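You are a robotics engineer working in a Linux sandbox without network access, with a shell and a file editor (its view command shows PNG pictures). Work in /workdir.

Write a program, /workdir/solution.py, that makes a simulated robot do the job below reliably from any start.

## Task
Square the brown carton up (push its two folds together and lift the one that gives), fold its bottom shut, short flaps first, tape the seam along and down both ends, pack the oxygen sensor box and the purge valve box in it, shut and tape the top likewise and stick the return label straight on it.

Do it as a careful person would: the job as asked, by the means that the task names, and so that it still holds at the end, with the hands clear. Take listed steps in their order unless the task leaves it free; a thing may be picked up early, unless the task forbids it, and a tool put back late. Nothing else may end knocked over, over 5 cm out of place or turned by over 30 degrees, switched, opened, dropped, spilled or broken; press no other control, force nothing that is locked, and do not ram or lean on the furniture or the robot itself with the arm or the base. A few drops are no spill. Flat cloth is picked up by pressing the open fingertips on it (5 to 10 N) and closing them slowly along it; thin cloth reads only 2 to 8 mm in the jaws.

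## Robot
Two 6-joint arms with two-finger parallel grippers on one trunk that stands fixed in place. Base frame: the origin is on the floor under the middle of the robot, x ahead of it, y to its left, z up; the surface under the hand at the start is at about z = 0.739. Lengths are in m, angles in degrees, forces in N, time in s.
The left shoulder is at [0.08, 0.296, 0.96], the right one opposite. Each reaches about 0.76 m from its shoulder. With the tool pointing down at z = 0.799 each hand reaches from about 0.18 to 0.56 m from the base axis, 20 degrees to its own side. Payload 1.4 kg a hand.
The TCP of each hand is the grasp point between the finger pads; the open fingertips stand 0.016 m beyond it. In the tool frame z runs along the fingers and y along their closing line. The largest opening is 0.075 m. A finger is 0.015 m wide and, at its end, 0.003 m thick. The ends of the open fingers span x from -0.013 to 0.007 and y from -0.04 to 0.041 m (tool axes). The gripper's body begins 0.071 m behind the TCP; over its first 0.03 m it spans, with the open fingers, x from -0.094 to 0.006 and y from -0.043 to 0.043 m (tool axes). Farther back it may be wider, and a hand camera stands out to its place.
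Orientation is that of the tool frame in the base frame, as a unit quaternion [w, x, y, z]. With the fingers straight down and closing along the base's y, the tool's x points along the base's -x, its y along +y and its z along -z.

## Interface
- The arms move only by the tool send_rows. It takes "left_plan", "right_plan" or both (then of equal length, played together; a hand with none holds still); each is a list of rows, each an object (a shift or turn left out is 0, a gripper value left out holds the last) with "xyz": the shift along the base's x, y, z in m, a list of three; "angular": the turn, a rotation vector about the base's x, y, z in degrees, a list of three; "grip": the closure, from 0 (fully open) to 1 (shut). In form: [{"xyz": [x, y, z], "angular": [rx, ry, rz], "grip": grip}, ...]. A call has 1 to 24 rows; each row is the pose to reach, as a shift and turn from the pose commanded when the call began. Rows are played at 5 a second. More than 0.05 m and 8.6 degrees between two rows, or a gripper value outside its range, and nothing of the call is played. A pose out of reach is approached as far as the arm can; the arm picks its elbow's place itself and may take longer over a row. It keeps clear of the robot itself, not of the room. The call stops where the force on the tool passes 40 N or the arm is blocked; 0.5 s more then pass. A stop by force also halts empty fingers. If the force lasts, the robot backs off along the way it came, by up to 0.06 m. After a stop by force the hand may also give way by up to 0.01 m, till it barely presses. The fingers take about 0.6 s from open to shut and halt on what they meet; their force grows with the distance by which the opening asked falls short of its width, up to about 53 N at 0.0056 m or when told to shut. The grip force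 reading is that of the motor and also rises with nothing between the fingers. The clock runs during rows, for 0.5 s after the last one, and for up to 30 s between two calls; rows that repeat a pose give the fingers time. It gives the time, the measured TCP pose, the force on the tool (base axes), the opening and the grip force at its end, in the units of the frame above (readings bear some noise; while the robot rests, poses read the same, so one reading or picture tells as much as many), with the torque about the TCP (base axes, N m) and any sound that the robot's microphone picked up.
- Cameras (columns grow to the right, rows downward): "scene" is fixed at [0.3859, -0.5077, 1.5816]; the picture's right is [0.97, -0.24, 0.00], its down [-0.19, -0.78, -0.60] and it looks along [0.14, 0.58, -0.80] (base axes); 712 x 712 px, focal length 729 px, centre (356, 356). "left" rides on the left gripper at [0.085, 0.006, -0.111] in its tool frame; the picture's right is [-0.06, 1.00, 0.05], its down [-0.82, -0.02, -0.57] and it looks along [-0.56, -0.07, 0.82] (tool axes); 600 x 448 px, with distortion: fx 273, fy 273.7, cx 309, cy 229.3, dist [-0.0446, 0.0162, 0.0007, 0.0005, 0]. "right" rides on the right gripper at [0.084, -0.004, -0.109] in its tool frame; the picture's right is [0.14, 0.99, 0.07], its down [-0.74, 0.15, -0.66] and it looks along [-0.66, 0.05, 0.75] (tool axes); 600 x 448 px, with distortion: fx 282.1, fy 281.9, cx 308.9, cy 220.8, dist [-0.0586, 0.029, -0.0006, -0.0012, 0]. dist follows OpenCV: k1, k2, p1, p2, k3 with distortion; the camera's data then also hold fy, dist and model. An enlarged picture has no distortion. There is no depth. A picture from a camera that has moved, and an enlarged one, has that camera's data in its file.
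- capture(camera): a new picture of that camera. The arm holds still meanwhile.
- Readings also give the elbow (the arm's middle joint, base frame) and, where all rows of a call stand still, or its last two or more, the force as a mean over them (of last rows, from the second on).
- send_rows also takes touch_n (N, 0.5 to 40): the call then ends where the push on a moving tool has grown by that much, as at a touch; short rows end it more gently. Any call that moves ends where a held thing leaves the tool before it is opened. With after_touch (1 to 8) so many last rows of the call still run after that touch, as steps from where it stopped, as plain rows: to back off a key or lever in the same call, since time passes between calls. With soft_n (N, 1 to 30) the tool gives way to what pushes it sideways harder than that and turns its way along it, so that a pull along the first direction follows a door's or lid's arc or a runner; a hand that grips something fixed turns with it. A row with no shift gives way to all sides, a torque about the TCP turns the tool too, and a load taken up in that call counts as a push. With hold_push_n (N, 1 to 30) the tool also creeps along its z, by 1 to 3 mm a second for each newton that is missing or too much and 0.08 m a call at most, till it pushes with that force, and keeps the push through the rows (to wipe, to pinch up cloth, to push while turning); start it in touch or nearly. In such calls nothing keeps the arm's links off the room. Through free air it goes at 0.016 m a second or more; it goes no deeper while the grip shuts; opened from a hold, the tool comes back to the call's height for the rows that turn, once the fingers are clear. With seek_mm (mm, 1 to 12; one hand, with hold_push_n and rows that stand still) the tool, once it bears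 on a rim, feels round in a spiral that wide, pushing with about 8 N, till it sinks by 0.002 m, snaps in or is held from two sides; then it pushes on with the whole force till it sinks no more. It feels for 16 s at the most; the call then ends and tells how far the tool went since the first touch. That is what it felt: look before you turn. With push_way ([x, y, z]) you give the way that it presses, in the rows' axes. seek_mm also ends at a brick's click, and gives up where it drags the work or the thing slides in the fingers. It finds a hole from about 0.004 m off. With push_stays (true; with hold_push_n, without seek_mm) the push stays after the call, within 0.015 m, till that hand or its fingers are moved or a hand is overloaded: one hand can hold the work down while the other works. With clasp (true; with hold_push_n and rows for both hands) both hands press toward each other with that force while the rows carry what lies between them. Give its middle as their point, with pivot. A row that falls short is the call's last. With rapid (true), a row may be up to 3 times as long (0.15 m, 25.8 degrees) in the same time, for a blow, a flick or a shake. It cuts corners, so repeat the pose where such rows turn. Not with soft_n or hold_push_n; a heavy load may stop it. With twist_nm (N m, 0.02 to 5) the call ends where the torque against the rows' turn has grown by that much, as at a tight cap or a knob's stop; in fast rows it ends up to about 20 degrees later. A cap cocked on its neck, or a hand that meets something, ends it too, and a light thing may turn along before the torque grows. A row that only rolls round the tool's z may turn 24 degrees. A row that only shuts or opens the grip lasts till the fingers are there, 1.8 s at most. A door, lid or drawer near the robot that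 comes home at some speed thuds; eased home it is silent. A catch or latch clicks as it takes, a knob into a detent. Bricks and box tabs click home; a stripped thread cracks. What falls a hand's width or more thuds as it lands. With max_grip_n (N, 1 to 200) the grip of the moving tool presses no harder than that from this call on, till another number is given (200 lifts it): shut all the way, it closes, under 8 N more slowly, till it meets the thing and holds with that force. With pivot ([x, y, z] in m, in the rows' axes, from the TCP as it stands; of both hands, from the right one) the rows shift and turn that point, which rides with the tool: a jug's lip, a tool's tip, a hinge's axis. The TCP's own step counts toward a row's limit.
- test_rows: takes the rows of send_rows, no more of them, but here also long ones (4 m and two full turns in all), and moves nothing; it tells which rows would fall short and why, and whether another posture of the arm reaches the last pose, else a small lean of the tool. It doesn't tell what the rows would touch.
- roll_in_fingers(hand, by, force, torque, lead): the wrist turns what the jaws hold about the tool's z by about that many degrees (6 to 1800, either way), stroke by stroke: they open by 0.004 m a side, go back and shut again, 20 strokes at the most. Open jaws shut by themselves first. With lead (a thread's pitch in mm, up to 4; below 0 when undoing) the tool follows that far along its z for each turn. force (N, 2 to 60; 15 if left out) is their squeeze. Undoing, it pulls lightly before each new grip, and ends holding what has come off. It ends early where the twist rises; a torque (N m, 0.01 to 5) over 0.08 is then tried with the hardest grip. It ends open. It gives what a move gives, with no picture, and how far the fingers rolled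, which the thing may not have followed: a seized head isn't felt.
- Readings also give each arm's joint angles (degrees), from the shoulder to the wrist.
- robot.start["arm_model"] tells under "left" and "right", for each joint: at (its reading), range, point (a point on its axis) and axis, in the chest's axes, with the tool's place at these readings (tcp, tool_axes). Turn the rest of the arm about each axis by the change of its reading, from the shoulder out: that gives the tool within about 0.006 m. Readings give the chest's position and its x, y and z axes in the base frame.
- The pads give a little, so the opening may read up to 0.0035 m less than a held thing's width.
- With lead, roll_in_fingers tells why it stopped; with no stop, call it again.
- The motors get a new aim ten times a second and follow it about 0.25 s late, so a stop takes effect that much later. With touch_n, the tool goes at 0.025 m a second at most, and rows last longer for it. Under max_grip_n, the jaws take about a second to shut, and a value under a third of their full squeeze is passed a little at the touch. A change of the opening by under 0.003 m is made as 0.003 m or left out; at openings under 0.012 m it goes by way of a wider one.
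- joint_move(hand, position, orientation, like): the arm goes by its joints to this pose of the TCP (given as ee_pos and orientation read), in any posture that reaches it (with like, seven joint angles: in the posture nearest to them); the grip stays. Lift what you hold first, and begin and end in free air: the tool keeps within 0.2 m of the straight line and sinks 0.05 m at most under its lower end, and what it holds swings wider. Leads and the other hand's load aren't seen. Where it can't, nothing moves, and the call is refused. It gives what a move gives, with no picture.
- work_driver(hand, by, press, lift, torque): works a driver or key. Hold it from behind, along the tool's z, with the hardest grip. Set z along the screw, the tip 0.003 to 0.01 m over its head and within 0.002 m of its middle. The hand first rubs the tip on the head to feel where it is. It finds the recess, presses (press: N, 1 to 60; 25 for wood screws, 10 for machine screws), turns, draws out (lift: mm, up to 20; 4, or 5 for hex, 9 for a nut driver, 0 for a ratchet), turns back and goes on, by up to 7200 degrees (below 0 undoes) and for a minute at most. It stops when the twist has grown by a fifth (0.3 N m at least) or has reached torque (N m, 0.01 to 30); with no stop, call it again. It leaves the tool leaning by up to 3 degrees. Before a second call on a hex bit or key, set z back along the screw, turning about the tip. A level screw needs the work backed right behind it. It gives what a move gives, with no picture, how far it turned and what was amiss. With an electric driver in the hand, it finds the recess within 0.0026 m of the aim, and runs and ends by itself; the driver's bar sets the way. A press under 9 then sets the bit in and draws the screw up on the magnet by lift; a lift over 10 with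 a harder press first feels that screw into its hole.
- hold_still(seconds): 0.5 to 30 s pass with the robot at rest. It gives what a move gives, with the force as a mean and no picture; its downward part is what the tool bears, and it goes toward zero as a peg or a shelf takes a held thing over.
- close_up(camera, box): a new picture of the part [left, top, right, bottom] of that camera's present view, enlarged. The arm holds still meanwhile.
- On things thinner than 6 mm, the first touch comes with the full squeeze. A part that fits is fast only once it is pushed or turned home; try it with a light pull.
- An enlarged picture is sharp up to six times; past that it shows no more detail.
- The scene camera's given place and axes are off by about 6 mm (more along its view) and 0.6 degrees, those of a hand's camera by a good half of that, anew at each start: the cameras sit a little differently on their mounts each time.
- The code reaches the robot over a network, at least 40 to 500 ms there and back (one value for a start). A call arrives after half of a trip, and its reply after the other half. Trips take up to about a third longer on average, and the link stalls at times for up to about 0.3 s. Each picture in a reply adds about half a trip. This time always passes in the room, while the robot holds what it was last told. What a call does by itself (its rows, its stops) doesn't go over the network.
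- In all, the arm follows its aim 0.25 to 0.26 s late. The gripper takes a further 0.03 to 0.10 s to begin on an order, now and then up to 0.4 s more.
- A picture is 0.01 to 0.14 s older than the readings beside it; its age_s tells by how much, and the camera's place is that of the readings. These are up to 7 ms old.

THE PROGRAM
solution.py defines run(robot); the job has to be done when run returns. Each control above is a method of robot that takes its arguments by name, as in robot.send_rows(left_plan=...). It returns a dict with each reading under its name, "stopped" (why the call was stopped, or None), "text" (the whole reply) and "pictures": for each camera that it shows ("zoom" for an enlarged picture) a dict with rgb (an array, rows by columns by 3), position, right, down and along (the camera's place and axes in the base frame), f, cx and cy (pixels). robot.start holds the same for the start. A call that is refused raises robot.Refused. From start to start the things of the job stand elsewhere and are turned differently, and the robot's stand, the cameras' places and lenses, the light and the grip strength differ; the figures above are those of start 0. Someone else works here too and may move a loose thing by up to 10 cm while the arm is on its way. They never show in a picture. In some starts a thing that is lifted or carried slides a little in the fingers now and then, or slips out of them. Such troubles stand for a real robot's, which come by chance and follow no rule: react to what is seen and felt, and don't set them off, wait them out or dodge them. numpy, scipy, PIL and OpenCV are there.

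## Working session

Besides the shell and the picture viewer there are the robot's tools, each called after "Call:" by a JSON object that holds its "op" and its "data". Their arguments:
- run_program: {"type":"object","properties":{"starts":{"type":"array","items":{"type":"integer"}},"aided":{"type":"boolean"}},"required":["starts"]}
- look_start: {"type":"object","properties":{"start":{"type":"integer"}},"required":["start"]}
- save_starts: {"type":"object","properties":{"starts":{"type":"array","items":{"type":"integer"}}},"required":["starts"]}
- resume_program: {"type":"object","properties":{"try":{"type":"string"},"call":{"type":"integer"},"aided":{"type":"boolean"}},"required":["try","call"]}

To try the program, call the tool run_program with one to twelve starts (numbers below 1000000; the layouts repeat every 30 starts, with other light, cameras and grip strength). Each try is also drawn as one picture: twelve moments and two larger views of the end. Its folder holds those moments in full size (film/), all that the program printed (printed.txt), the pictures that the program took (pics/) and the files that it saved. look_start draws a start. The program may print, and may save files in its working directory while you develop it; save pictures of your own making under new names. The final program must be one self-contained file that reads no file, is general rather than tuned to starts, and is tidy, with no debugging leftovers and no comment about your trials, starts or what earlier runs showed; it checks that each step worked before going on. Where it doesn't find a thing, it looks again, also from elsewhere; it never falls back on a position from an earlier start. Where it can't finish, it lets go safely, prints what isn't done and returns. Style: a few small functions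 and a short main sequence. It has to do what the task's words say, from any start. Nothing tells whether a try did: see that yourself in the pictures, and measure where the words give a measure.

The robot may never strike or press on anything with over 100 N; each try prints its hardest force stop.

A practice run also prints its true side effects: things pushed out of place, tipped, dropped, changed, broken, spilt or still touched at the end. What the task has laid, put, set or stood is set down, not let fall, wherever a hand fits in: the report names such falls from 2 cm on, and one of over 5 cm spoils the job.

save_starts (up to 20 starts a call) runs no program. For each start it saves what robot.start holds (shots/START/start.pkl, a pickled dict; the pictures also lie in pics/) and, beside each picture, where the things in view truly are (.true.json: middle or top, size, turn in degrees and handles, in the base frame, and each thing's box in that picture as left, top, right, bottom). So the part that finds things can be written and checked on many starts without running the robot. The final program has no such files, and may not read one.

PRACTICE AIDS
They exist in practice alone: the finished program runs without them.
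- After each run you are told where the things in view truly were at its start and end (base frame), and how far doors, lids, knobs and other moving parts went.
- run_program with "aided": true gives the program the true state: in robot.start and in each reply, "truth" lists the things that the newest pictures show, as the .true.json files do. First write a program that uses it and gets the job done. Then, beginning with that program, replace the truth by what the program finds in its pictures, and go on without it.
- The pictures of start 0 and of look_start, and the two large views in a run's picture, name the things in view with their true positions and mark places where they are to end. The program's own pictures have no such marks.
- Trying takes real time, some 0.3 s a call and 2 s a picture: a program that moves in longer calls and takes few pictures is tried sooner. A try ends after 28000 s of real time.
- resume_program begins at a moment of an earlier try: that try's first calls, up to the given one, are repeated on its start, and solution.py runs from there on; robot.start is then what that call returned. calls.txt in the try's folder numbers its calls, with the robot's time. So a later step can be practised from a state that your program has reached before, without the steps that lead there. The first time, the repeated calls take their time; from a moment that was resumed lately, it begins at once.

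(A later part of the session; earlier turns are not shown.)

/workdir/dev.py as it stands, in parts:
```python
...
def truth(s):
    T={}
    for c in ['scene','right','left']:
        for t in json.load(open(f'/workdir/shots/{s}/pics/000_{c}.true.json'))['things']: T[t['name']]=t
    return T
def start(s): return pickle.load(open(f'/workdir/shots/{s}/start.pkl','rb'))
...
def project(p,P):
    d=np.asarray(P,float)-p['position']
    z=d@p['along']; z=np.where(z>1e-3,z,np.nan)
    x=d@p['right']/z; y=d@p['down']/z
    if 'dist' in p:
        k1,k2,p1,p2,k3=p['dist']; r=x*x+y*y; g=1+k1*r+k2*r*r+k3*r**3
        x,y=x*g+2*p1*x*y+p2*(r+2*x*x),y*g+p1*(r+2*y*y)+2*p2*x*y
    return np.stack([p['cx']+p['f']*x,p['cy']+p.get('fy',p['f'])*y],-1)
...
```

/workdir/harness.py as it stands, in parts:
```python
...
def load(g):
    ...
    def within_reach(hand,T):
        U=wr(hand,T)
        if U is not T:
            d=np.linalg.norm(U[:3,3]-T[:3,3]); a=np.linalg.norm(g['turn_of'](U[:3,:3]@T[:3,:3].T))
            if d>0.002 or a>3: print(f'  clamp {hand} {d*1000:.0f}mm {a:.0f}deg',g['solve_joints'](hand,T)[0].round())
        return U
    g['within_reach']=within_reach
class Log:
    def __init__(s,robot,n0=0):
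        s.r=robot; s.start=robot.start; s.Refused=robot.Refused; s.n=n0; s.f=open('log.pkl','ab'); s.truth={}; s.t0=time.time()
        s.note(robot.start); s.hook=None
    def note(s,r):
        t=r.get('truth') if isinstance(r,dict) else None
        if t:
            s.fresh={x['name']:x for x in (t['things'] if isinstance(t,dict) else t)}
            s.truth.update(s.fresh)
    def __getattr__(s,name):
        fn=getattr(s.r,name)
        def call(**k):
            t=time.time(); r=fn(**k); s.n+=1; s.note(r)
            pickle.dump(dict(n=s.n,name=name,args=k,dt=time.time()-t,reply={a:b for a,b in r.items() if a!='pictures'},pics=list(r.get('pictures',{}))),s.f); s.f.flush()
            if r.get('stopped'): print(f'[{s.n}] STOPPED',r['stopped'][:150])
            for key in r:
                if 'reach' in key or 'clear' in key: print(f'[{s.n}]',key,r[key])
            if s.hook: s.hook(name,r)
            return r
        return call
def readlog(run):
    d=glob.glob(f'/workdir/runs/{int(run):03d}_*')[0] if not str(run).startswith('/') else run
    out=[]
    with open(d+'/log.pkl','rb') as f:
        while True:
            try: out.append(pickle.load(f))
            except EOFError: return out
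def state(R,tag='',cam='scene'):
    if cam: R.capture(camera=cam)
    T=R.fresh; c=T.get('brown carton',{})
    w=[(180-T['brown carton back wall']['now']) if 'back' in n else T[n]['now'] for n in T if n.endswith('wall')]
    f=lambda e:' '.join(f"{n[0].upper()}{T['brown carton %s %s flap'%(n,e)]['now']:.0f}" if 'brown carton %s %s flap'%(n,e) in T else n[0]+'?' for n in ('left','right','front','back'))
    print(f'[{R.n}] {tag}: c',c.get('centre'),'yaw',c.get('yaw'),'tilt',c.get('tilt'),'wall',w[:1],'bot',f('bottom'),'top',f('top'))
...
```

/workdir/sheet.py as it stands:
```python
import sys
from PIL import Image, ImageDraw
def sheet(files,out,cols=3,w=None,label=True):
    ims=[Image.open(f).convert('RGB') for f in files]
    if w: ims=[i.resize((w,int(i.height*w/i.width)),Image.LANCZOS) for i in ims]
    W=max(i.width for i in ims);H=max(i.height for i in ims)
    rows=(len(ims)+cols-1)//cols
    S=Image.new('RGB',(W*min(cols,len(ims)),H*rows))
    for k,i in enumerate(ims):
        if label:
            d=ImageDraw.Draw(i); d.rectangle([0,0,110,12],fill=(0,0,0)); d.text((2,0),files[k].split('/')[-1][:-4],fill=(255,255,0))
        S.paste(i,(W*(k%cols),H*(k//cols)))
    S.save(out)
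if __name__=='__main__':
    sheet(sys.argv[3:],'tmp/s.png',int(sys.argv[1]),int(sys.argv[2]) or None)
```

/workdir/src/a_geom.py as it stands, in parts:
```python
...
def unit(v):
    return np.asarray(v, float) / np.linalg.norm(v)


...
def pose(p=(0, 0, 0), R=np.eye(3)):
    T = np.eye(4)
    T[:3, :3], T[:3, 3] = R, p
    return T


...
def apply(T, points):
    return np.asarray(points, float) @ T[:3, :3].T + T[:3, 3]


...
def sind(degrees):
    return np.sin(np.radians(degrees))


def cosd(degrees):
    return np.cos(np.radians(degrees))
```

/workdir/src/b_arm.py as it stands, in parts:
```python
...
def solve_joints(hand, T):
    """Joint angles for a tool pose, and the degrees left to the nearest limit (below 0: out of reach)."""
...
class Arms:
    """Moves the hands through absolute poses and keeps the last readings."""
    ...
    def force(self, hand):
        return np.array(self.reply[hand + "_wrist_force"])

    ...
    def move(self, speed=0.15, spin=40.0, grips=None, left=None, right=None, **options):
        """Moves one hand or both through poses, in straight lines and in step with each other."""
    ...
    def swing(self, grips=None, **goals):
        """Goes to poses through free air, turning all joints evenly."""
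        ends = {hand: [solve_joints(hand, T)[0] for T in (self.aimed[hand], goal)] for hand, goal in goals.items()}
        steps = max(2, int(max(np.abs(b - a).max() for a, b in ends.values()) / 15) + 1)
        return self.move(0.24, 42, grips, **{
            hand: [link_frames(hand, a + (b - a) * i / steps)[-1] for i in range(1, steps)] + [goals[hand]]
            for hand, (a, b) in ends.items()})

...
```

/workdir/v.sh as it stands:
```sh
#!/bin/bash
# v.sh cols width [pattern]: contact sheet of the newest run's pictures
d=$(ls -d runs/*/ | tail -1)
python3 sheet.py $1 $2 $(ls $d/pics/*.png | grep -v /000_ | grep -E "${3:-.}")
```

Call:
{"op": "run_program", "data": {"starts": [0], "aided": true}}

```text
start 0: the program ran to its end; ended at 28 s after 16 calls; force stops 0; side effects: ship label is still touched; picture: runs/007_start0/film.png
truly, at the start (base frame, m): brown carton middle [0.465, -0.003, 0.741], turned -92.0 degrees; oxygen sensor box middle [0.473, 0.309, 0.757], turned 55.0 degrees; brown carton inside top [0.42, -0.001, 0.827], turned -92.0 degrees; purge valve box middle [0.351, 0.18, 0.76], turned -25.0 degrees; return label middle [0.58, 0.249, 0.814], turned -88.0 degrees; brown carton front bottom flap middle [0.371, 0.001, 0.741], turned to 0.0 degrees (shut 90.0, open 0.0); brown carton left bottom flap middle [0.376, 0.036, 0.748], turned to 0.0 degrees (shut 90.0, open 0.0); brown carton back bottom flap middle [0.364, -0.168, 0.751], turned to 0.0 degrees (shut 90.0, open 0.0); brown carton right bottom flap middle [0.366, -0.204, 0.744], turned to -0.0 degrees (shut 90.0, open 0.0); brown carton left wall middle [0.466, 0.033, 0.748], turned to 2.0 degrees (shut 90.0, open 0.0); brown carton back wall middle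 [0.458, -0.172, 0.751], turned to 178.0 degrees (shut 90.0, open 0.0); brown carton right wall middle [0.456, -0.208, 0.744], turned to 2.0 degrees (shut 90.0, open 0.0); brown carton left top flap middle [0.556, 0.029, 0.748], turned to 0.0 degrees (shut 90.0, open 0.0); brown carton front top flap middle [0.558, -0.006, 0.741], turned to 0.0 degrees (shut 90.0, open 0.0); brown carton back top flap middle [0.551, -0.176, 0.751], turned to 0.0 degrees (shut 90.0, open 0.0); label feeder middle [0.606, 0.25, 0.776], turned -88.0 degrees
truly, at the end (base frame, m): brown carton middle [0.463, 0.015, 0.741], turned -93.0 degrees; oxygen sensor box middle [0.473, 0.309, 0.757], turned 55.0 degrees; brown carton inside top [0.418, 0.017, 0.828], turned -93.0 degrees; purge valve box middle [0.351, 0.182, 0.76], turned -24.0 degrees; return label middle [0.58, 0.249, 0.814], turned -88.0 degrees; brown carton left wall middle [0.465, 0.05, 0.748], turned to 2.0 degrees (shut 90.0, open 0.0); brown carton left top flap middle [0.555, 0.045, 0.747], turned to 0.3 degrees (shut 90.0, open 0.0); brown carton left bottom flap middle [0.375, 0.055, 0.747], turned to 0.3 degrees (shut 90.0, open 0.0); brown carton front top flap middle [0.557, 0.009, 0.741], turned to -0.0 degrees (shut 90.0, open 0.0); brown carton front bottom flap middle [0.369, 0.02, 0.741], turned to -0.0 degrees (shut 90.0, open 0.0); label feeder middle [0.606, 0.25, 0.776], turned -88.0 degrees; red tape gun middle [0.543, -0.431, 0.768], turned 33.0 degrees; brown carton right wall middle [0.451, -0.19, 0.744], turned to 2.0 degrees (shut 90.0, open 0.0); brown carton back wall middle [0.453, -0.155, 0.751], turned to 178.0 degrees (shut 90.0, open 0.0); brown carton right top flap middle [0.541, -0.195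, 0.744], turned to -0.1 degrees (shut 90.0, open 0.0); brown carton back top flap middle [0.547, -0.16, 0.75], turned to 0.4 degrees (shut 90.0, open 0.0)
truly, parts that move: brown carton front bottom flap turns from 90 (shut) to 0 (open) degrees: 0 at the start, 0 to 0 on the way, -0 at the end; brown carton left bottom flap turns from 90 (shut) to 0 (open) degrees: 0 at the start, 0 to 0.3 on the way, 0.3 at the end; brown carton back bottom flap turns from 90 (shut) to 0 (open) degrees: 0 at the start, 0 to 0.4 on the way, 0.4 at the end; brown carton right bottom flap turns from 90 (shut) to 0 (open) degrees: -0 at the start, -0.1 to -0 on the way, -0.1 at the end; brown carton left wall turns from 90 (shut) to 0 (open) degrees: 2 at the start, 2 to 2 on the way, 2 at the end; brown carton back wall turns from 90 (shut) to 0 (open) degrees: 178 at the start, 178 to 178 on the way, 178 at the end; brown carton right wall turns from 90 (shut) to 0 (open) degrees: 2 at the start, 2 to 2 on the way, 2 at the end; brown carton left top flap turns from 90 (shut) to 0 (open) degrees: 0 at the start, 0 to 0.3 on the way, 0.3 at the end
[3] pushed: c [0.465, 0.015, 0.741] yaw -92.0 tilt 0 wall [2.0] bot L0 R-0 F0 B0 top L0 R-0 F0 B0
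    l [-0.137  0.005  0.006] [-1.2  0.9  3.6] [ 0.1 -1.4 -0.6  1.4 -0.5  0.4]
    r [0.269 0.008 0.001] [ 0.2 -6.9  3.2] [-2.1 -0.4 -1.   0.8  2.7 -1.4]
[4] 10: c [0.465, 0.015, 0.744] yaw -92.0 tilt 2 wall [2.0] bot L0 R-0 F0 B0 top L0 R-0 F0 B0
[6] 20: c [0.464, 0.016, 0.751] yaw -93.0 tilt 5 wall [2.0] bot L0 r? F0 B0 top L0 R-0 F0 B0
    l [-0.137  0.005  0.006] [-2.1  3.5  6.1] [ 0.1 -1.4 -0.6  1.4 -0.5  0.4]
    r [0.266 0.004 0.038] [-0.9 -6.3 -2.1] [-2.   0.9  0.2 -1.4  4.3 -2.1]
[7] 30: c [0.464, 0.017, 0.759] yaw -93.0 tilt 9 wall [2.0] bot L0 r? F0 B0 top L0 R-0 F0 B0
[8] 45: c [0.466, 0.019, 0.768] yaw -92.0 tilt 13 wall [2.0] bot L0 r? F0 B0 top L0 R-0 F0 B0
[10] 60: c [0.469, 0.021, 0.777] yaw -90.0 tilt 17 wall [2.0] bot L0 R-0 F0 B0 top L0 r? F0 B0
    l [-0.139  0.005  0.006] [-0.8  3.1  5.7] [ 0.3 -1.4 -0.6  1.4 -0.5  0.4]
    r [0.246 0.02  0.124] [  0.4 -13.6   1.5] [-4.4 -0.3 -0.4 -1.1 10.8 -3.7]
[11] 75: c [0.474, 0.024, 0.783] yaw -88.0 tilt 20 wall [2.0] bot L0 R-0 F0 B0 top L0 r? F0 B0
[13] 90: c [0.486, 0.027, 0.789] yaw -82.0 tilt 24 wall [2.0] bot L0 R-0 F0 B0 top L0 R-0 F0 B0
    l [-0.14   0.005  0.006] [-1.1  1.4  6.1] [ 0.4 -1.4 -0.6  1.5 -0.7  0.1]
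    r [0.221 0.071 0.166] [  2.7 -23.4   8.3] [-8.5 -2.3 -1.9 -3.8 21.2 -6.3]
[15] released: c [0.463, 0.015, 0.741] yaw -93.0 tilt 0 wall [2.0] bot L0 r? F-0 B0 top L0 r? F-0 B0
[16] 5s: c [0.463, 0.015, 0.741] yaw -93.0 tilt 0 wall [2.0] bot L0 r? F-0 B0 top L0 r? F-0 B0
```

```bash
cd /workdir; ./v.sh 4 400
```

```text
(no output)
```

View /workdir/tmp/s.png

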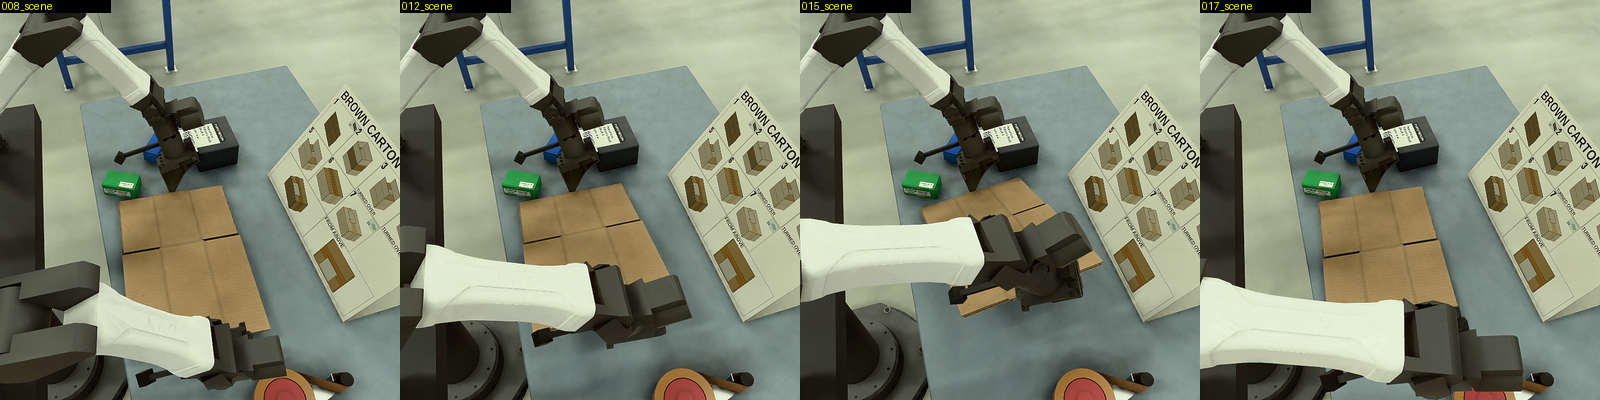

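```bash
cd /workdir; cat > solution.py <<'E'
import sys; sys.path.insert(0,'/workdir')
import harness; harness.load(globals()); from harness import state
def tip(p,R): return pose(np.array(p)-R@vec(-0.002,0,0.016),R)
def run(robot):
    R=harness.Log(robot); A=Arms(R)
    wall=lambda:180-R.truth['brown carton back wall']['now']
    first=True
    for tl,tr,lift in ((0.15,0.15,0.02),(0.0,0.0,0.02),(0.35,0.0,0.03),(0.8,-0.1,0.03),(0.8,0.8,0.03),(0.6,0.2,0.0)):
        c=R.truth['brown carton']; C=pose([*c['centre'][:2],c['foot_top_z'][0]],rot(Z,c['yaw']))
        RL=aim([tl,0.0,-1],[0,-1,0]); RR=aim([-tr,0.0,-1],[0,-1,0])
        L=lambda u,w,v=0,t=0:C@tip([u,v,w],rot(Y,-t)@RL); Rr=lambda u,w,v=0,t=0:C@tip([u,v,w],rot(Y,t)@RR)
        A.swing(grips=dict(left=1,right=1),left=L(-0.135,0.06),right=Rr(0.31,0.06))
        A.move(speed=0.06,left=L(-0.13,-0.005),right=Rr(0.305,0.002))
        A.move(speed=0.03,left=L(-0.11,-0.005,t=3),right=Rr(0.26,0.002,t=3))
        out=[]
        for k in (1,2,3,4,5):
            A.move(speed=0.04,left=L(-0.125+0.022*k,-0.005,t=4.5*k),right=Rr(0.285-0.022*k,lift,t=4.5*k))
            out.append((round(A.force('right')[1]),wall(),R.truth['brown carton']['tilt']))
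            if wall()>5: break
        print(tl,tr,lift,out)
        R.capture(camera='right')
        if wall()>5: break
        A.move(speed=0.06,left=L(-0.13,0.0),right=Rr(0.30,0.005))
        A.move(speed=0.1,left=L(-0.14,0.05),right=Rr(0.31,0.05))
    state(R,'end')
E
```

```text
(no output)
```

Call:
{"op": "run_program", "data": {"starts": [12], "aided": true}}

```text
start 12: the program ran to its end; ended at 101 s after 67 calls; force stops 1, the hardest at 40 N; side effects: ship label feed is still touched; picture: runs/008_start12/film.png
truly, at the start (base frame, m): brown carton middle [0.463, -0.114, 0.745], turned -104.0 degrees; oxygen sensor box middle [0.356, 0.121, 0.762], turned 65.0 degrees; brown carton inside top [0.42, -0.103, 0.832], turned -104.0 degrees; purge valve box middle [0.338, 0.24, 0.765], turned -164.0 degrees; return label middle [0.56, 0.15, 0.819], turned -88.0 degrees; brown carton front bottom flap middle [0.372, -0.092, 0.745], turned to 0.0 degrees (shut 90.0, open 0.0); brown carton left bottom flap middle [0.384, -0.058, 0.752], turned to 0.0 degrees (shut 90.0, open 0.0); brown carton left wall middle [0.472, -0.08, 0.752], turned to 2.0 degrees (shut 90.0, open 0.0); brown carton back bottom flap middle [0.332, -0.257, 0.755], turned to 0.0 degrees (shut 90.0, open 0.0); brown carton right bottom flap middle [0.328, -0.292, 0.748], turned to -0.0 degrees (shut 90.0, open 0.0); brown carton back wall middle [0.423, -0.279, 0.755], turned to 178.0 degrees (shut 90.0, open 0.0); label feeder middle [0.586, 0.151, 0.781], turned -88.0 degrees; brown carton right wall middle [0.415, -0.313, 0.748], turned to 2.0 degrees (shut 90.0, open 0.0); brown carton left top flap middle [0.559, -0.101, 0.752], turned to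 0.0 degrees (shut 90.0, open 0.0); brown carton front top flap middle [0.555, -0.136, 0.745], turned to 0.0 degrees (shut 90.0, open 0.0); brown carton back top flap middle [0.514, -0.301, 0.755], turned to 0.0 degrees (shut 90.0, open 0.0)
truly, at the end (base frame, m): brown carton middle [0.487, 0.008, 0.746], turned -105.0 degrees; oxygen sensor box middle [0.346, 0.13, 0.762], turned 60.0 degrees; brown carton inside top [0.444, 0.019, 0.833], turned -105.0 degrees; purge valve box middle [0.338, 0.24, 0.765], turned -164.0 degrees; return label middle [0.555, 0.178, 0.819], turned -102.0 degrees; brown carton left wall middle [0.496, 0.042, 0.753], turned to 2.0 degrees (shut 90.0, open 0.0); brown carton left bottom flap middle [0.41, 0.065, 0.753], turned to -0.1 degrees (shut 90.0, open 0.0); label feeder middle [0.58, 0.172, 0.781], turned -102.0 degrees; brown carton left top flap middle [0.583, 0.018, 0.753], turned to 0.0 degrees (shut 90.0, open 0.0); brown carton front bottom flap middle [0.397, 0.032, 0.746], turned to 0.3 degrees (shut 90.0, open 0.0); brown carton front top flap middle [0.578, -0.017, 0.746], turned to 0.0 degrees (shut 90.0, open 0.0); brown carton right wall middle [0.434, -0.19, 0.748], turned to 2.0 degrees (shut 90.0, open 0.0); brown carton right bottom flap middle [0.347, -0.167, 0.748], turned to 0.3 degrees (shut 90.0, open 0.0); brown carton right top flap middle [0.521, -0.214, 0.748], turned to 0.0 degrees (shut 90.0, open 0.0); brown carton back wall middle [0.443, -0.156, 0.755], turned to 178.0 degrees (shut 90.0, open 0.0); brown carton back bottom flap middle [0.352, -0.132, 0.755], turned to 0.0 degrees (shut 90.0, open 0.0)
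truly, parts that move: brown carton front bottom flap turns from 90 (shut) to 0 (open) degrees: 0 at the start, 0 to 0.4 on the way, 0.3 at the end; brown carton left bottom flap turns from 90 (shut) to 0 (open) degrees: 0 at the start, -0.1 to 0 on the way, -0.1 at the end; brown carton left wall turns from 90 (shut) to 0 (open) degrees: 2 at the start, 2 to 3.1 on the way, 2 at the end; brown carton back bottom flap turns from 90 (shut) to 0 (open) degrees: 0 at the start, 0 to 0 on the way, 0 at the end; brown carton right bottom flap turns from 90 (shut) to 0 (open) degrees: -0 at the start, -0 to 0.3 on the way, 0.3 at the end; brown carton back wall turns from 90 (shut) to 0 (open) degrees: 178 at the start, 176.9 to 178 on the way, 178 at the end; brown carton right wall turns from 90 (shut) to 0 (open) degrees: 2 at the start, 2 to 3.1 on the way, 2 at the end; brown carton left top flap turns from 90 (shut) to 0 (open) degrees: 0 at the start, 0 to 0 on the way, 0 at the end
  86.  14.  75.  13. -17.]
  clamp left 0mm 4deg [-30.  86.  14.  77.  10. -16.]
  clamp left 0mm 5deg [-29.  86.  14.  78.   8. -16.]
  clamp left 0mm 4deg [-29.  82.  14.  80.   8. -15.]
  clamp left 0mm 6deg [-28.  81.  14.  83.   8. -15.]
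  clamp left 1mm 9deg [-31.  80.  14.  87.   0. -17.]
  clamp left 0mm 3deg [-31.  82.  14.  80.   0. -17.]
  clamp left 0mm 4deg [-31.  84.  14.  80.   0. -17.]
  clamp left 0mm 6deg [-31.  85.  14.  80.   0. -17.]
  clamp left 0mm 7deg [-31.  86.  14.  80.  -0. -17.]
  clamp left 0mm 4deg [-32.  86.  14.  76.   1. -18.]
  clamp left 0mm 5deg [-32.  86.  14.  77.   2. -18.]
  clamp left 0mm 5deg [-32.  86.  14.  78.   2. -18.]
  clamp left 0mm 6deg [-32.  86.  14.  78.   2. -18.]
  clamp left 0mm 7deg [-32.  86.  14.  79.   3. -18.]
  clamp left 0mm 5deg [-32.  86.  14.  76.   4. -19.]
  clamp left 0mm 7deg [-32.  86.  14.  78.   4. -18.]
  clamp left 0mm 5deg [-33.  86.  14.  75.   7. -19.]
  clamp left 0mm 7deg [-33.  87.  14.  77.   9. -19.]
  clamp left 0mm 5deg [-34.  87.  14.  73.  11. -21.]
  clamp left 0mm 7deg [-34.  87.  14.  75.  13. -20.]
  clamp left 0mm 5deg [-34.  87.  14.  71.  15. -22.]
  clamp left 0mm 7deg [-35.  87.  14.  72.  17. -22.]
  clamp left 0mm 5deg [-35.  88.  14.  68.  19. -23.]
  clamp left 0mm 7deg [-35.  88.  14.  70.  21. -23.]
0.0 0.0 0.02 [(-2, 2.0, 1), (-7, 2.0, 1), (-12, 2.0, 1), (-14, 2.0, 1), (-19, 3.0999999999999943, 1)]
  clamp left 0mm 4deg [-33.  86.  14.  72.  11. -21.]
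  clamp left 0mm 4deg [-33.  86.  14.  74.   9. -20.]
  clamp left 0mm 5deg [-32.  86.  14.  76.   6. -19.]
  clamp left 0mm 6deg [-32.  86.  14.  78.   4. -18.]
  clamp left 0mm 6deg [-31.  86.  14.  79.   2. -18.]
  clamp left 0mm 7deg [-31.  86.  14.  80.  -0. -17.]
  clamp left 0mm 5deg [-30.  82.  14.  82.   0. -17.]
  clamp left 0mm 8deg [-30.  81.  14.  86.   0. -16.]
  clamp left 0mm 3deg [-23.  80.  14.  83.  19. -10.]
0.35 0.0 0.03 [(1, 2.0, 0), (-1, 2.0, 0), (0, 2.0, 0), (-1, 2.0, 0), (0, 2.0, 0)]
[39] STOPPED stopped in row 3 (left hand): the force on the tool passed its limit at 40 N (the readings are from after the stop); the commanded pose is now the mea
0.8 -0.1 0.03 [(0, 2.0, 0), (-1, 2.0, 0), (-1, 2.0, 0), (0, 2.0, 0), (-1, 2.0, 0)]
0.8 0.8 0.03 [(0, 2.0, 0), (0, 2.0, 0), (0, 2.0, 0), (-2, 2.0, 0), (0, 2.0, 0)]
0.6 0.2 0.0 [(1, 2.0, 0), (-1, 2.0, 0), (-3, 2.0, 0), (-10, 2.0, 0), (-15, 2.0, 1)]
[67] end: c [0.487, 0.008, 0.746] yaw -105.0 tilt 0 wall [2.0] bot L-0 R0 F0 B0 top L0 r? F0 B0
```

```bash
cd /workdir; ./v.sh 4 400
```

```text
(no output)
```

View /workdir/tmp/s.png

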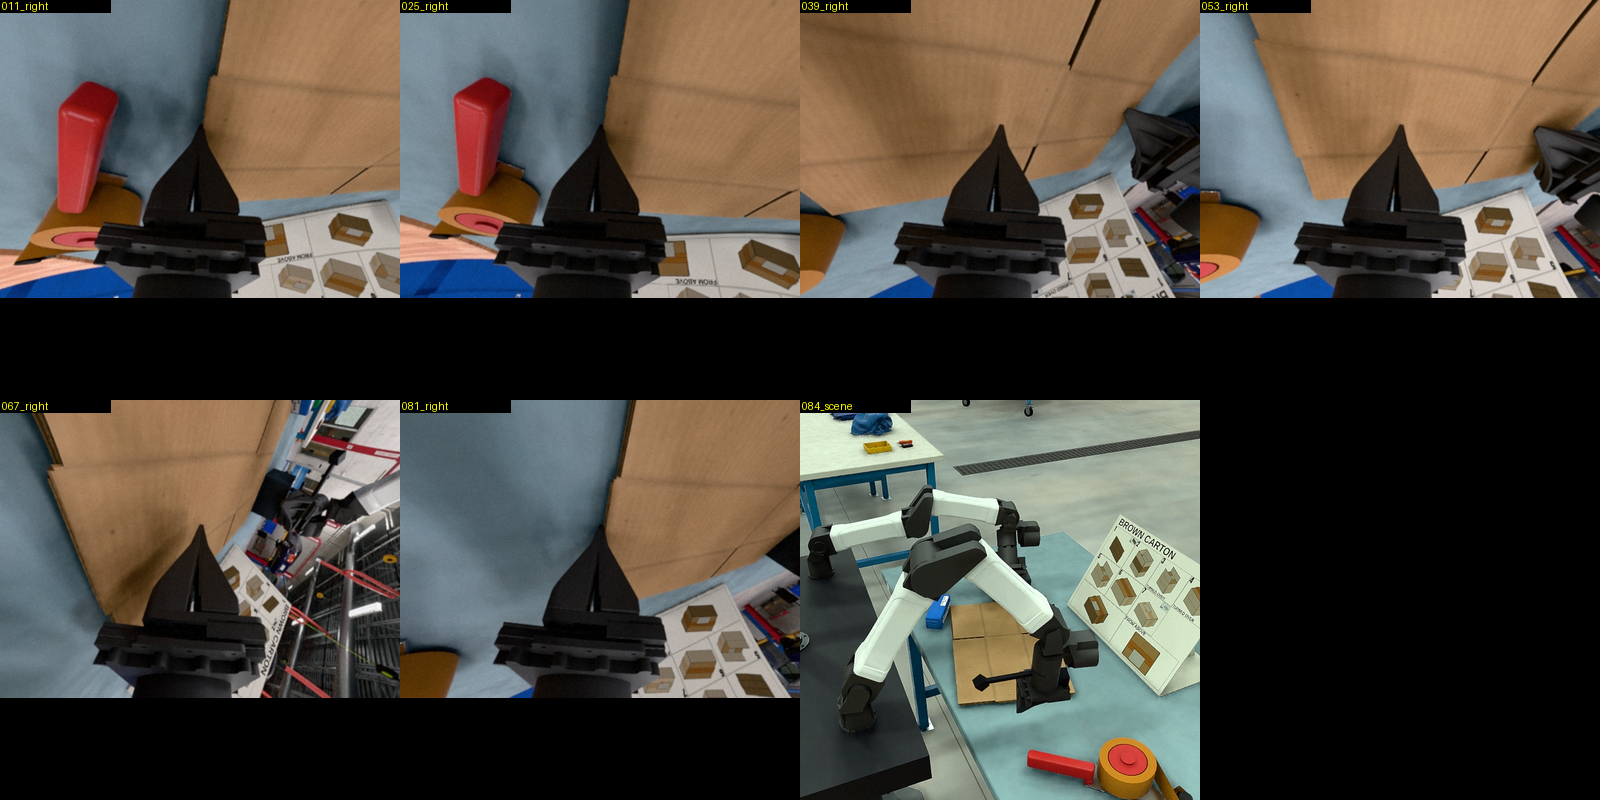

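```bash
cd /workdir; python3 - <<'E'
s=open('harness.py').read()
s=s.replace("if d>0.002 or a>3: print(","if (d>0.003 or a>8) and g.get('_last')!=(hand,LOG[0].n): g['_last']=(hand,LOG[0].n); print(")
s=s.replace("class Log:","LOG=[None]\nclass Log:").replace("s.note(robot.start); s.hook=None","s.note(robot.start); s.hook=None; s.A=None; LOG[0]=s")
s=s.replace("pickle.dump(dict(n=s.n,","pickle.dump(dict(n=s.n,aimed=dict(s.A.aimed) if s.A else None,")
s+='''
def begin(robot,g,run=None,n=0):
    R=Log(robot,n); A=g['Arms'](R); R.A=A
    if run:
        L=[l for l in readlog(run) if l['n']<=n]
        for l in L: R.note(l['reply'])
        R.note(robot.start)
        A.aimed=L[-1]['aimed']
    return R,A
'''
s=s.replace("R=Log(robot,n); A=g['Arms'](R); R.A=A","""R=Log(robot,n)
    if run and 'left_ee_pos' not in R.start: R.start=[l['reply'] for l in readlog(run) if l['n']<=n and 'left_ee_pos' in l['reply']][-1]
    A=g['Arms'](R); R.A=A""")
open('harness.py','w').write(s)
E
cat > solution.py <<'E'
import sys; sys.path.insert(0,'/workdir')
import harness; harness.load(globals()); from harness import state
def tip(p,R): return pose(np.array(p)-R@vec(-0.002,0,0.016),R)
def run(robot):
    R,A=harness.begin(robot,globals())
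    wall=lambda:round(180-R.truth['brown carton back wall']['now'],1)
    c=R.truth['brown carton']; C=pose([*c['centre'][:2],c['foot_top_z'][0]],rot(Z,c['yaw']))
    tp=lambda h:apply(inv(C)@A.at(h),[-0.002,0,0.016])
    RL=aim([0.6,0.1,-1],[0,-1,0]); RR=aim([-0.6,0.0,-1],[0,-1,0])
    L=lambda u,w,v=0,t=0:C@tip([u,v,w],rot(Y,-t)@RL); Rr=lambda u,w,v=0,t=0:C@tip([u,v,w],rot(Y,t)@RR)
    A.swing(grips=dict(left=1,right=1),left=L(-0.135,0.06),right=Rr(0.31,0.06))
    A.move(speed=0.06,left=L(-0.13,-0.005),right=Rr(0.305,-0.005))
    z0=tp('right')[2]; w=z0+0.008
    for i in range(4):
        A.move(speed=0.03,right=Rr(0.305-0.002*i,w)); print(tp('right'),z0); w+=z0+0.0065-tp('right')[2]
    A.move(speed=0.03,left=L(-0.11,-0.005,t=3),right=Rr(0.26,w,t=3)); print(tp('right'))
    for k in (1,2,3,4,5,6):
        A.move(speed=0.04,left=L(-0.125+0.018*k,-0.005,t=3.5*k),right=Rr(0.28-0.018*k,0.045,t=3.5*k))
        R.hold_still(seconds=1)
        print(A.force('right'),wall(),R.truth['brown carton']['tilt'],tp('right'))
        if wall()>5: break
    state(R,'gave'); R.capture(camera='left'); R.capture(camera='right')
    if wall()<5: return
    c=R.truth['brown carton']; u0=apply(inv(C),c['centre'])[0]+0.12
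    for ph in (40,60,75,90):
        A.move(speed=0.05,left=L(-0.12,-0.005),right=Rr(u0+0.17*cosd(ph)-0.03*cosd(ph)**2,0.165*sind(ph)))
        state(R,ph,None); print(A.force('right'))
    state(R,'up')
    A.move(speed=0.08,right=Rr(0.3,0.2))
    state(R,'released')
    R.hold_still(seconds=5); state(R,'5s',None)
E
```

```text
(no output)
```

Call:
{"op": "run_program", "data": {"starts": [12], "aided": true}}

```text
start 12: the program ran to its end; ended at 28 s after 22 calls; force stops 0; side effects: ship carton left is still touched; picture: runs/009_start12/film.png
truly, at the start (base frame, m): brown carton middle [0.463, -0.114, 0.745], turned -104.0 degrees; oxygen sensor box middle [0.356, 0.121, 0.762], turned 65.0 degrees; brown carton inside top [0.42, -0.103, 0.832], turned -104.0 degrees; purge valve box middle [0.338, 0.24, 0.765], turned -164.0 degrees; return label middle [0.56, 0.15, 0.819], turned -88.0 degrees; brown carton front bottom flap middle [0.372, -0.092, 0.745], turned to 0.0 degrees (shut 90.0, open 0.0); brown carton left bottom flap middle [0.384, -0.058, 0.752], turned to 0.0 degrees (shut 90.0, open 0.0); brown carton left wall middle [0.472, -0.08, 0.752], turned to 2.0 degrees (shut 90.0, open 0.0); brown carton back bottom flap middle [0.332, -0.257, 0.755], turned to 0.0 degrees (shut 90.0, open 0.0); brown carton right bottom flap middle [0.328, -0.292, 0.748], turned to -0.0 degrees (shut 90.0, open 0.0); brown carton back wall middle [0.423, -0.279, 0.755], turned to 178.0 degrees (shut 90.0, open 0.0); label feeder middle [0.586, 0.151, 0.781], turned -88.0 degrees; brown carton right wall middle [0.415, -0.313, 0.748], turned to 2.0 degrees (shut 90.0, open 0.0); brown carton left top flap middle [0.559,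 -0.101, 0.752], turned to 0.0 degrees (shut 90.0, open 0.0); brown carton front top flap middle [0.555, -0.136, 0.745], turned to 0.0 degrees (shut 90.0, open 0.0); brown carton back top flap middle [0.514, -0.301, 0.755], turned to 0.0 degrees (shut 90.0, open 0.0)
truly, at the end (base frame, m): brown carton middle [0.455, -0.135, 0.745], turned -106.0 degrees; oxygen sensor box middle [0.356, 0.121, 0.762], turned 65.0 degrees; brown carton inside top [0.412, -0.122, 0.832], turned -106.0 degrees; purge valve box middle [0.338, 0.24, 0.765], turned -164.0 degrees; return label middle [0.56, 0.15, 0.819], turned -88.0 degrees; brown carton left wall middle [0.465, -0.101, 0.752], turned to 2.0 degrees (shut 90.0, open 0.0); brown carton back wall middle [0.408, -0.298, 0.755], turned to 178.0 degrees (shut 90.0, open 0.0); brown carton right wall middle [0.398, -0.332, 0.748], turned to 2.0 degrees (shut 90.0, open 0.0); brown carton left top flap middle [0.551, -0.126, 0.752], turned to 0.0 degrees (shut 90.0, open 0.0); brown carton back top flap middle [0.498, -0.324, 0.755], turned to 0.0 degrees (shut 90.0, open 0.0); brown carton left bottom flap middle [0.379, -0.076, 0.752], turned to 0.0 degrees (shut 90.0, open 0.0); brown carton right top flap middle [0.485, -0.357, 0.748], turned to -0.0 degrees (shut 90.0, open 0.0); brown carton front top flap middle [0.546, -0.161, 0.745], turned to 0.0 degrees (shut 90.0, open 0.0); brown carton back bottom flap middle [0.318, -0.272, 0.755], turned to 0.0 degrees (shut 90.0, open 0.0); brown carton right bottom flap middle [0.312, -0.307, 0.748], turned to -0.0 degrees (shut 90.0, open 0.0); brown carton front bottom flap middle [0.365, -0.109, 0.745], turned to 0.0 degrees (shut 90.0, open 0.0)
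truly, parts that move: brown carton front bottom flap turns from 90 (shut) to 0 (open) degrees: 0 at the start, 0 to 0 on the way, 0 at the end; brown carton left bottom flap turns from 90 (shut) to 0 (open) degrees: 0 at the start, 0 to 0 on the way, 0 at the end; brown carton left wall turns from 90 (shut) to 0 (open) degrees: 2 at the start, 2 to 2 on the way, 2 at the end; brown carton back bottom flap turns from 90 (shut) to 0 (open) degrees: 0 at the start, 0 to 0 on the way, 0 at the end; brown carton right bottom flap turns from 90 (shut) to 0 (open) degrees: -0 at the start, -0 to -0 on the way, -0 at the end; brown carton back wall turns from 90 (shut) to 0 (open) degrees: 178 at the start, 178 to 178 on the way, 178 at the end; brown carton right wall turns from 90 (shut) to 0 (open) degrees: 2 at the start, 2 to 2 on the way, 2 at the end; brown carton left top flap turns from 90 (shut) to 0 (open) degrees: 0 at the start, 0 to 0 on the way, 0 at the end
[0.306 0.    0.013] 0.005838600451467233
[0.305 0.001 0.013] 0.005838600451467233
[ 0.303 -0.001  0.012] 0.005838600451467233
[ 0.301 -0.002  0.011] 0.005838600451467233
[ 0.266 -0.002  0.01 ]
[-1.8  1.3 -2.6] 2.0 0 [ 0.265 -0.006  0.037]
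[-0.6 -0.8 -0.1] 2.0 0 [ 0.248 -0.001  0.042]
[-0.5 -0.7  0.9] 2.0 0 [ 0.229 -0.     0.045]
[-0.5  0.2  1.1] 2.0 0 [0.212 0.003 0.048]
[ 0.  -0.8  1.5] 2.0 0 [0.195 0.003 0.048]
[-1.6 -0.3  1.8] 2.0 0 [0.176 0.003 0.049]
[20] gave: c [0.455, -0.135, 0.745] yaw -106.0 tilt 0 wall [2.0] bot L0 R-0 F0 B0 top L0 R-0 F0 B0
```

```bash
cd /workdir; ./v.sh 5 400
```

```text
(no output)
```

View /workdir/tmp/s.png

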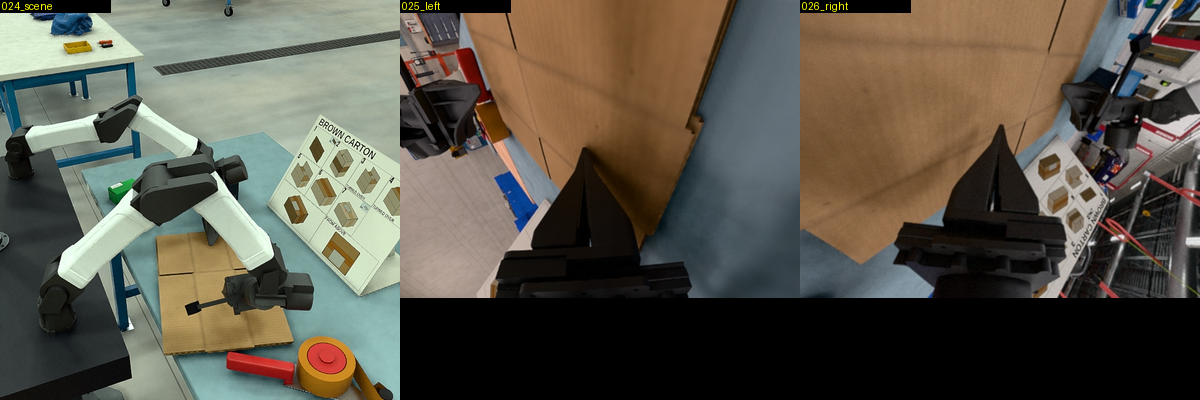

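```bash
cd /workdir; cat > solution.py <<'E'
import sys; sys.path.insert(0,'/workdir')
import harness; harness.load(globals()); from harness import state
def tip(p,R): return pose(np.array(p)-R@vec(-0.002,0,0.016),R)
def run(robot):
    R,A=harness.begin(robot,globals())
    wall=lambda:round(180-R.truth['brown carton back wall']['now'],1)
    c=R.truth['brown carton']; C=pose([*c['centre'][:2],c['foot_top_z'][0]],rot(Z,c['yaw']))
    tp=lambda h:apply(inv(C)@A.at(h),[-0.002,0,0.016])
    RL=aim([0.0,0.0,-1],[0,-1,0]); RR=aim([0.0,0.0,-1],[0,-1,0])
    L=lambda u,w,v=0,t=0:C@tip([u,v,w],rot(Y,-t)@RL); Rr=lambda u,w,v=0,t=0:C@tip([u,v,w],rot(Y,t)@RR)
    A.swing(grips=dict(left=1,right=1),left=L(-0.145,0.06),right=Rr(0.31,0.06))
    A.move(speed=0.06,left=L(-0.145,-0.005),right=Rr(0.31,0.002))
    A.move(speed=0.03,right=Rr(0.255,0.002,t=3)); print(tp('right'))
    for k in (1,2,3,4,5,6,7):
        A.move(speed=0.04,left=L(-0.145+0.018*k,-0.005,t=3.5*k),right=Rr(0.265-0.018*k,0.03,t=3.5*k))
        A.reply=R.hold_still(seconds=1)
        print(A.force('right'),wall(),R.truth['brown carton']['tilt'],tp('right'))
        if wall()>5: break
    state(R,'gave'); R.capture(camera='left'); R.capture(camera='right')
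    if wall()<5: return
    c=R.truth['brown carton']; u0=apply(inv(C),c['centre'])[0]+0.12
    for ph in (40,60,75,90):
        A.move(speed=0.05,left=L(-0.14,-0.005,t=30),right=Rr(u0+0.17*cosd(ph)-0.03*cosd(ph)**2,0.16*sind(ph),t=30))
        state(R,ph,None); print(A.force('right'))
    state(R,'up')
    A.move(speed=0.08,right=Rr(0.3,0.2))
    state(R,'released')
    R.hold_still(seconds=5); state(R,'5s',None)
E
```

```text
(no output)
```

Call:
{"op": "run_program", "data": {"starts": [16], "aided": true}}

```text
start 16: the program ran to its end; ended at 35 s after 20 calls; force stops 0; side effects: ship carton back is still touched; ship carton left is still touched; picture: runs/010_start16/film.png
truly, at the start (base frame, m): brown carton middle [0.414, -0.117, 0.745], turned -79.0 degrees; oxygen sensor box middle [0.334, 0.272, 0.76], turned 105.0 degrees; brown carton inside top [0.37, -0.125, 0.832], turned -79.0 degrees; purge valve box middle [0.339, 0.112, 0.763], turned -79.0 degrees; return label middle [0.539, 0.187, 0.819], turned -70.0 degrees; brown carton left bottom flap middle [0.319, -0.099, 0.752], turned to 0.0 degrees (shut 90.0, open 0.0); brown carton front bottom flap middle [0.322, -0.134, 0.745], turned to 0.0 degrees (shut 90.0, open 0.0); brown carton left wall middle [0.408, -0.082, 0.752], turned to 2.0 degrees (shut 90.0, open 0.0); brown carton left top flap middle [0.496, -0.066, 0.752], turned to 0.0 degrees (shut 90.0, open 0.0); brown carton back bottom flap middle [0.353, -0.301, 0.755], turned to 0.0 degrees (shut 90.0, open 0.0); brown carton front top flap middle [0.506, -0.099, 0.745], turned to 0.0 degrees (shut 90.0, open 0.0); label feeder middle [0.563, 0.196, 0.781], turned -70.0 degrees; brown carton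 back wall middle [0.446, -0.284, 0.755], turned to 178.0 degrees (shut 90.0, open 0.0); brown carton right bottom flap middle [0.364, -0.335, 0.748], turned to -0.0 degrees (shut 90.0, open 0.0); brown carton right wall middle [0.452, -0.318, 0.748], turned to 2.0 degrees (shut 90.0, open 0.0); brown carton back top flap middle [0.538, -0.266, 0.755], turned to 0.0 degrees (shut 90.0, open 0.0)
truly, at the end (base frame, m): brown carton middle [0.409, -0.096, 0.751], turned -76.0 degrees; oxygen sensor box middle [0.334, 0.272, 0.76], turned 105.0 degrees; purge valve box middle [0.339, 0.112, 0.763], turned -79.0 degrees; return label middle [0.539, 0.187, 0.819], turned -70.0 degrees; brown carton left wall middle [0.4, -0.062, 0.756], turned to 2.1 degrees (shut 90.0, open 0.0); brown carton right wall middle [0.46, -0.294, 0.763], turned to 2.1 degrees (shut 90.0, open 0.0); red tape gun middle [0.504, -0.511, 0.772], turned 52.0 degrees; brown carton left top flap middle [0.487, -0.039, 0.756], turned to 0.0 degrees (shut 90.0, open 0.0); brown carton back wall middle [0.451, -0.26, 0.769], turned to 177.9 degrees (shut 90.0, open 0.0); brown carton right bottom flap middle [0.372, -0.316, 0.763], turned to -0.0 degrees (shut 90.0, open 0.0); brown carton left bottom flap middle [0.313, -0.084, 0.756], turned to 0.0 degrees (shut 90.0, open 0.0); brown carton front top flap middle [0.5, -0.073, 0.751], turned to -0.0 degrees (shut 90.0, open 0.0); brown carton back bottom flap middle [0.36, -0.283, 0.769], turned to 0.0 degrees (shut 90.0, open 0.0); brown carton back top flap middle [0.542, -0.237, 0.769], turned to 0.0 degrees (shut 90.0, open 0.0); brown carton front bottom flap middle [0.318, -0.119, 0.751], turned to -0.0 degrees (shut 90.0, open 0.0); label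 feeder middle [0.563, 0.196, 0.781], turned -70.0 degrees
truly, parts that move: brown carton left bottom flap turns from 90 (shut) to 0 (open) degrees: 0 at the start, 0 to 0 on the way, 0 at the end; brown carton front bottom flap turns from 90 (shut) to 0 (open) degrees: 0 at the start, 0 to 0 on the way, -0 at the end; brown carton left wall turns from 90 (shut) to 0 (open) degrees: 2 at the start, 2 to 2.1 on the way, 2.1 at the end; brown carton left top flap turns from 90 (shut) to 0 (open) degrees: 0 at the start, 0 to 0 on the way, 0 at the end; brown carton back bottom flap turns from 90 (shut) to 0 (open) degrees: 0 at the start, 0 to 0 on the way, 0 at the end; brown carton front top flap turns from 90 (shut) to 0 (open) degrees: 0 at the start, 0 to 0 on the way, -0 at the end; brown carton back wall turns from 90 (shut) to 0 (open) degrees: 178 at the start, 177.9 to 178 on the way, 177.9 at the end; brown carton right bottom flap turns from 90 (shut) to 0 (open) degrees: -0 at the start, -0 to -0 on the way, -0 at the end
[0.269 0.002 0.001]
[ 0.4 -4.6 -1.6] 2.0 3 [0.266 0.    0.021]
[ 2.6 -5.2 -0.9] 2.0 3 [0.265 0.001 0.024]
[ 4.3 -9.6 -0.6] 2.0 3 [0.264 0.003 0.025]
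[  3.1 -12.   -0.3] 2.0 3 [0.263 0.004 0.026]
[  3.3 -12.5   0.7] 2.0 3 [0.262 0.008 0.025]
[  4.9 -16.8   1.2] 2.1 3 [0.261 0.012 0.023]
[  5.9 -20.1  -0.5] 2.1 3 [0.261 0.017 0.02 ]
[18] gave: c [0.409, -0.096, 0.751] yaw -76.0 tilt 3 wall [2.1] bot L0 R-0 F-0 B0 top L0 r? F-0 B0
```

```bash
cd /workdir; ./v.sh 5 400
```

```text
(no output)
```

View /workdir/tmp/s.png

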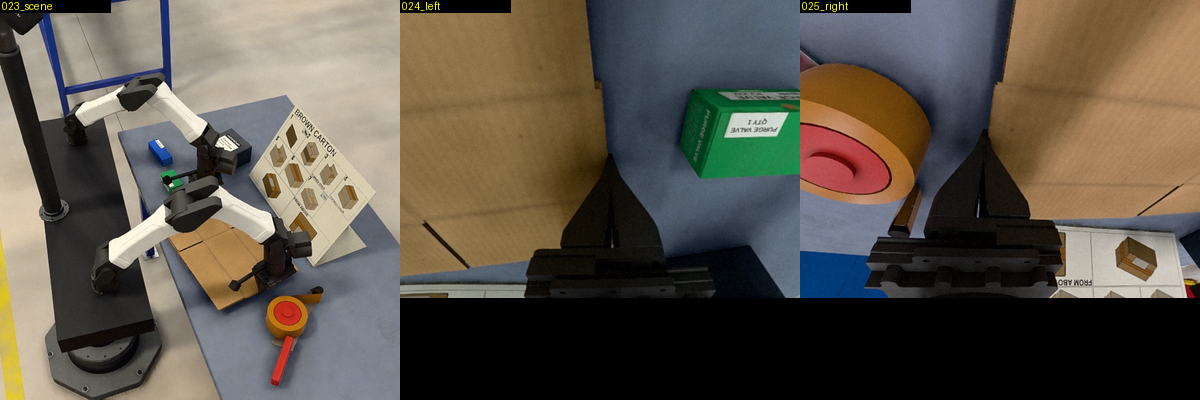

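```bash
cd /workdir; cat > solution.py <<'E'
import sys; sys.path.insert(0,'/workdir')
import harness,dev; harness.load(globals()); from harness import state
def tip(p,R): return pose(np.array(p)-R@vec(-0.002,0,0.016),R)
def zoom(R,P,size):
    p=dev.start(S)['pictures']['scene']; u,v=dev.project(p,P); h=size/2*p['f']/((P-p['position'])@p['along'])
    u=np.clip(u,h,712-h);v=np.clip(v,h,712-h)
    R.close_up(camera='scene',box=[int(u-h),int(v-h),int(u-h)+int(2*h),int(v-h)+int(2*h)])
S=16
def run(robot):
    R,A=harness.begin(robot,globals())
    c=R.truth['brown carton']; C=pose([*c['centre'][:2],c['foot_top_z'][0]],rot(Z,c['yaw']))
    cam=robot.start['pictures']['scene']['position']
    P=vec(0.55,-0.3,1.1); d=unit(P-0.1*X-cam); z=unit(X-d*(X@d))
    for x,g in ((np.cross(d,z),1),(d,1),(d,0)):
        A.swing(grips=dict(right=g),right=pose(P,aim(z,x))); zoom(R,P-0.12*z,0.36)
    R.capture(camera='scene')
    tp=lambda h:apply(inv(C)@A.at(h),[-0.002,0,0.016])
    L=lambda u,v,w:C@tip([u,v,w],aim([0.9,0.3,-1],[-1,0,0]))
    Rr=lambda u,v,w,t=1.2:C@tip([u,v,w],aim([0,t,-1],[1,0,0]))
    print(solve_joints('right',Rr(0.09,-0.16,0.0)))
    A.swing(grips=dict(left=1,right=1),left=L(0.07,0,0.06),right=Rr(0.09,-0.16,0.06,0.7))
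    A.move(speed=0.05,left=L(0.07,0,-0.002),right=Rr(0.09,-0.16,0.009,0.7))
    w=0.009
    for i in range(3):
        w+=0.006-tp('right')[2]; A.move(speed=0.03,right=Rr(0.09,-0.157+0.003*i,w,0.7))
    R.capture(camera='right')
    for v,ww in ((-0.125,w),(-0.11,w+0.003),(-0.09,w+0.006)):
        A.move(speed=0.03,right=Rr(0.09,v,ww,0.7)); state(R,v,None); print(tp('right'),A.force('right'))
    state(R,'in'); R.capture(camera='right')
E
```

```text
(no output)
```

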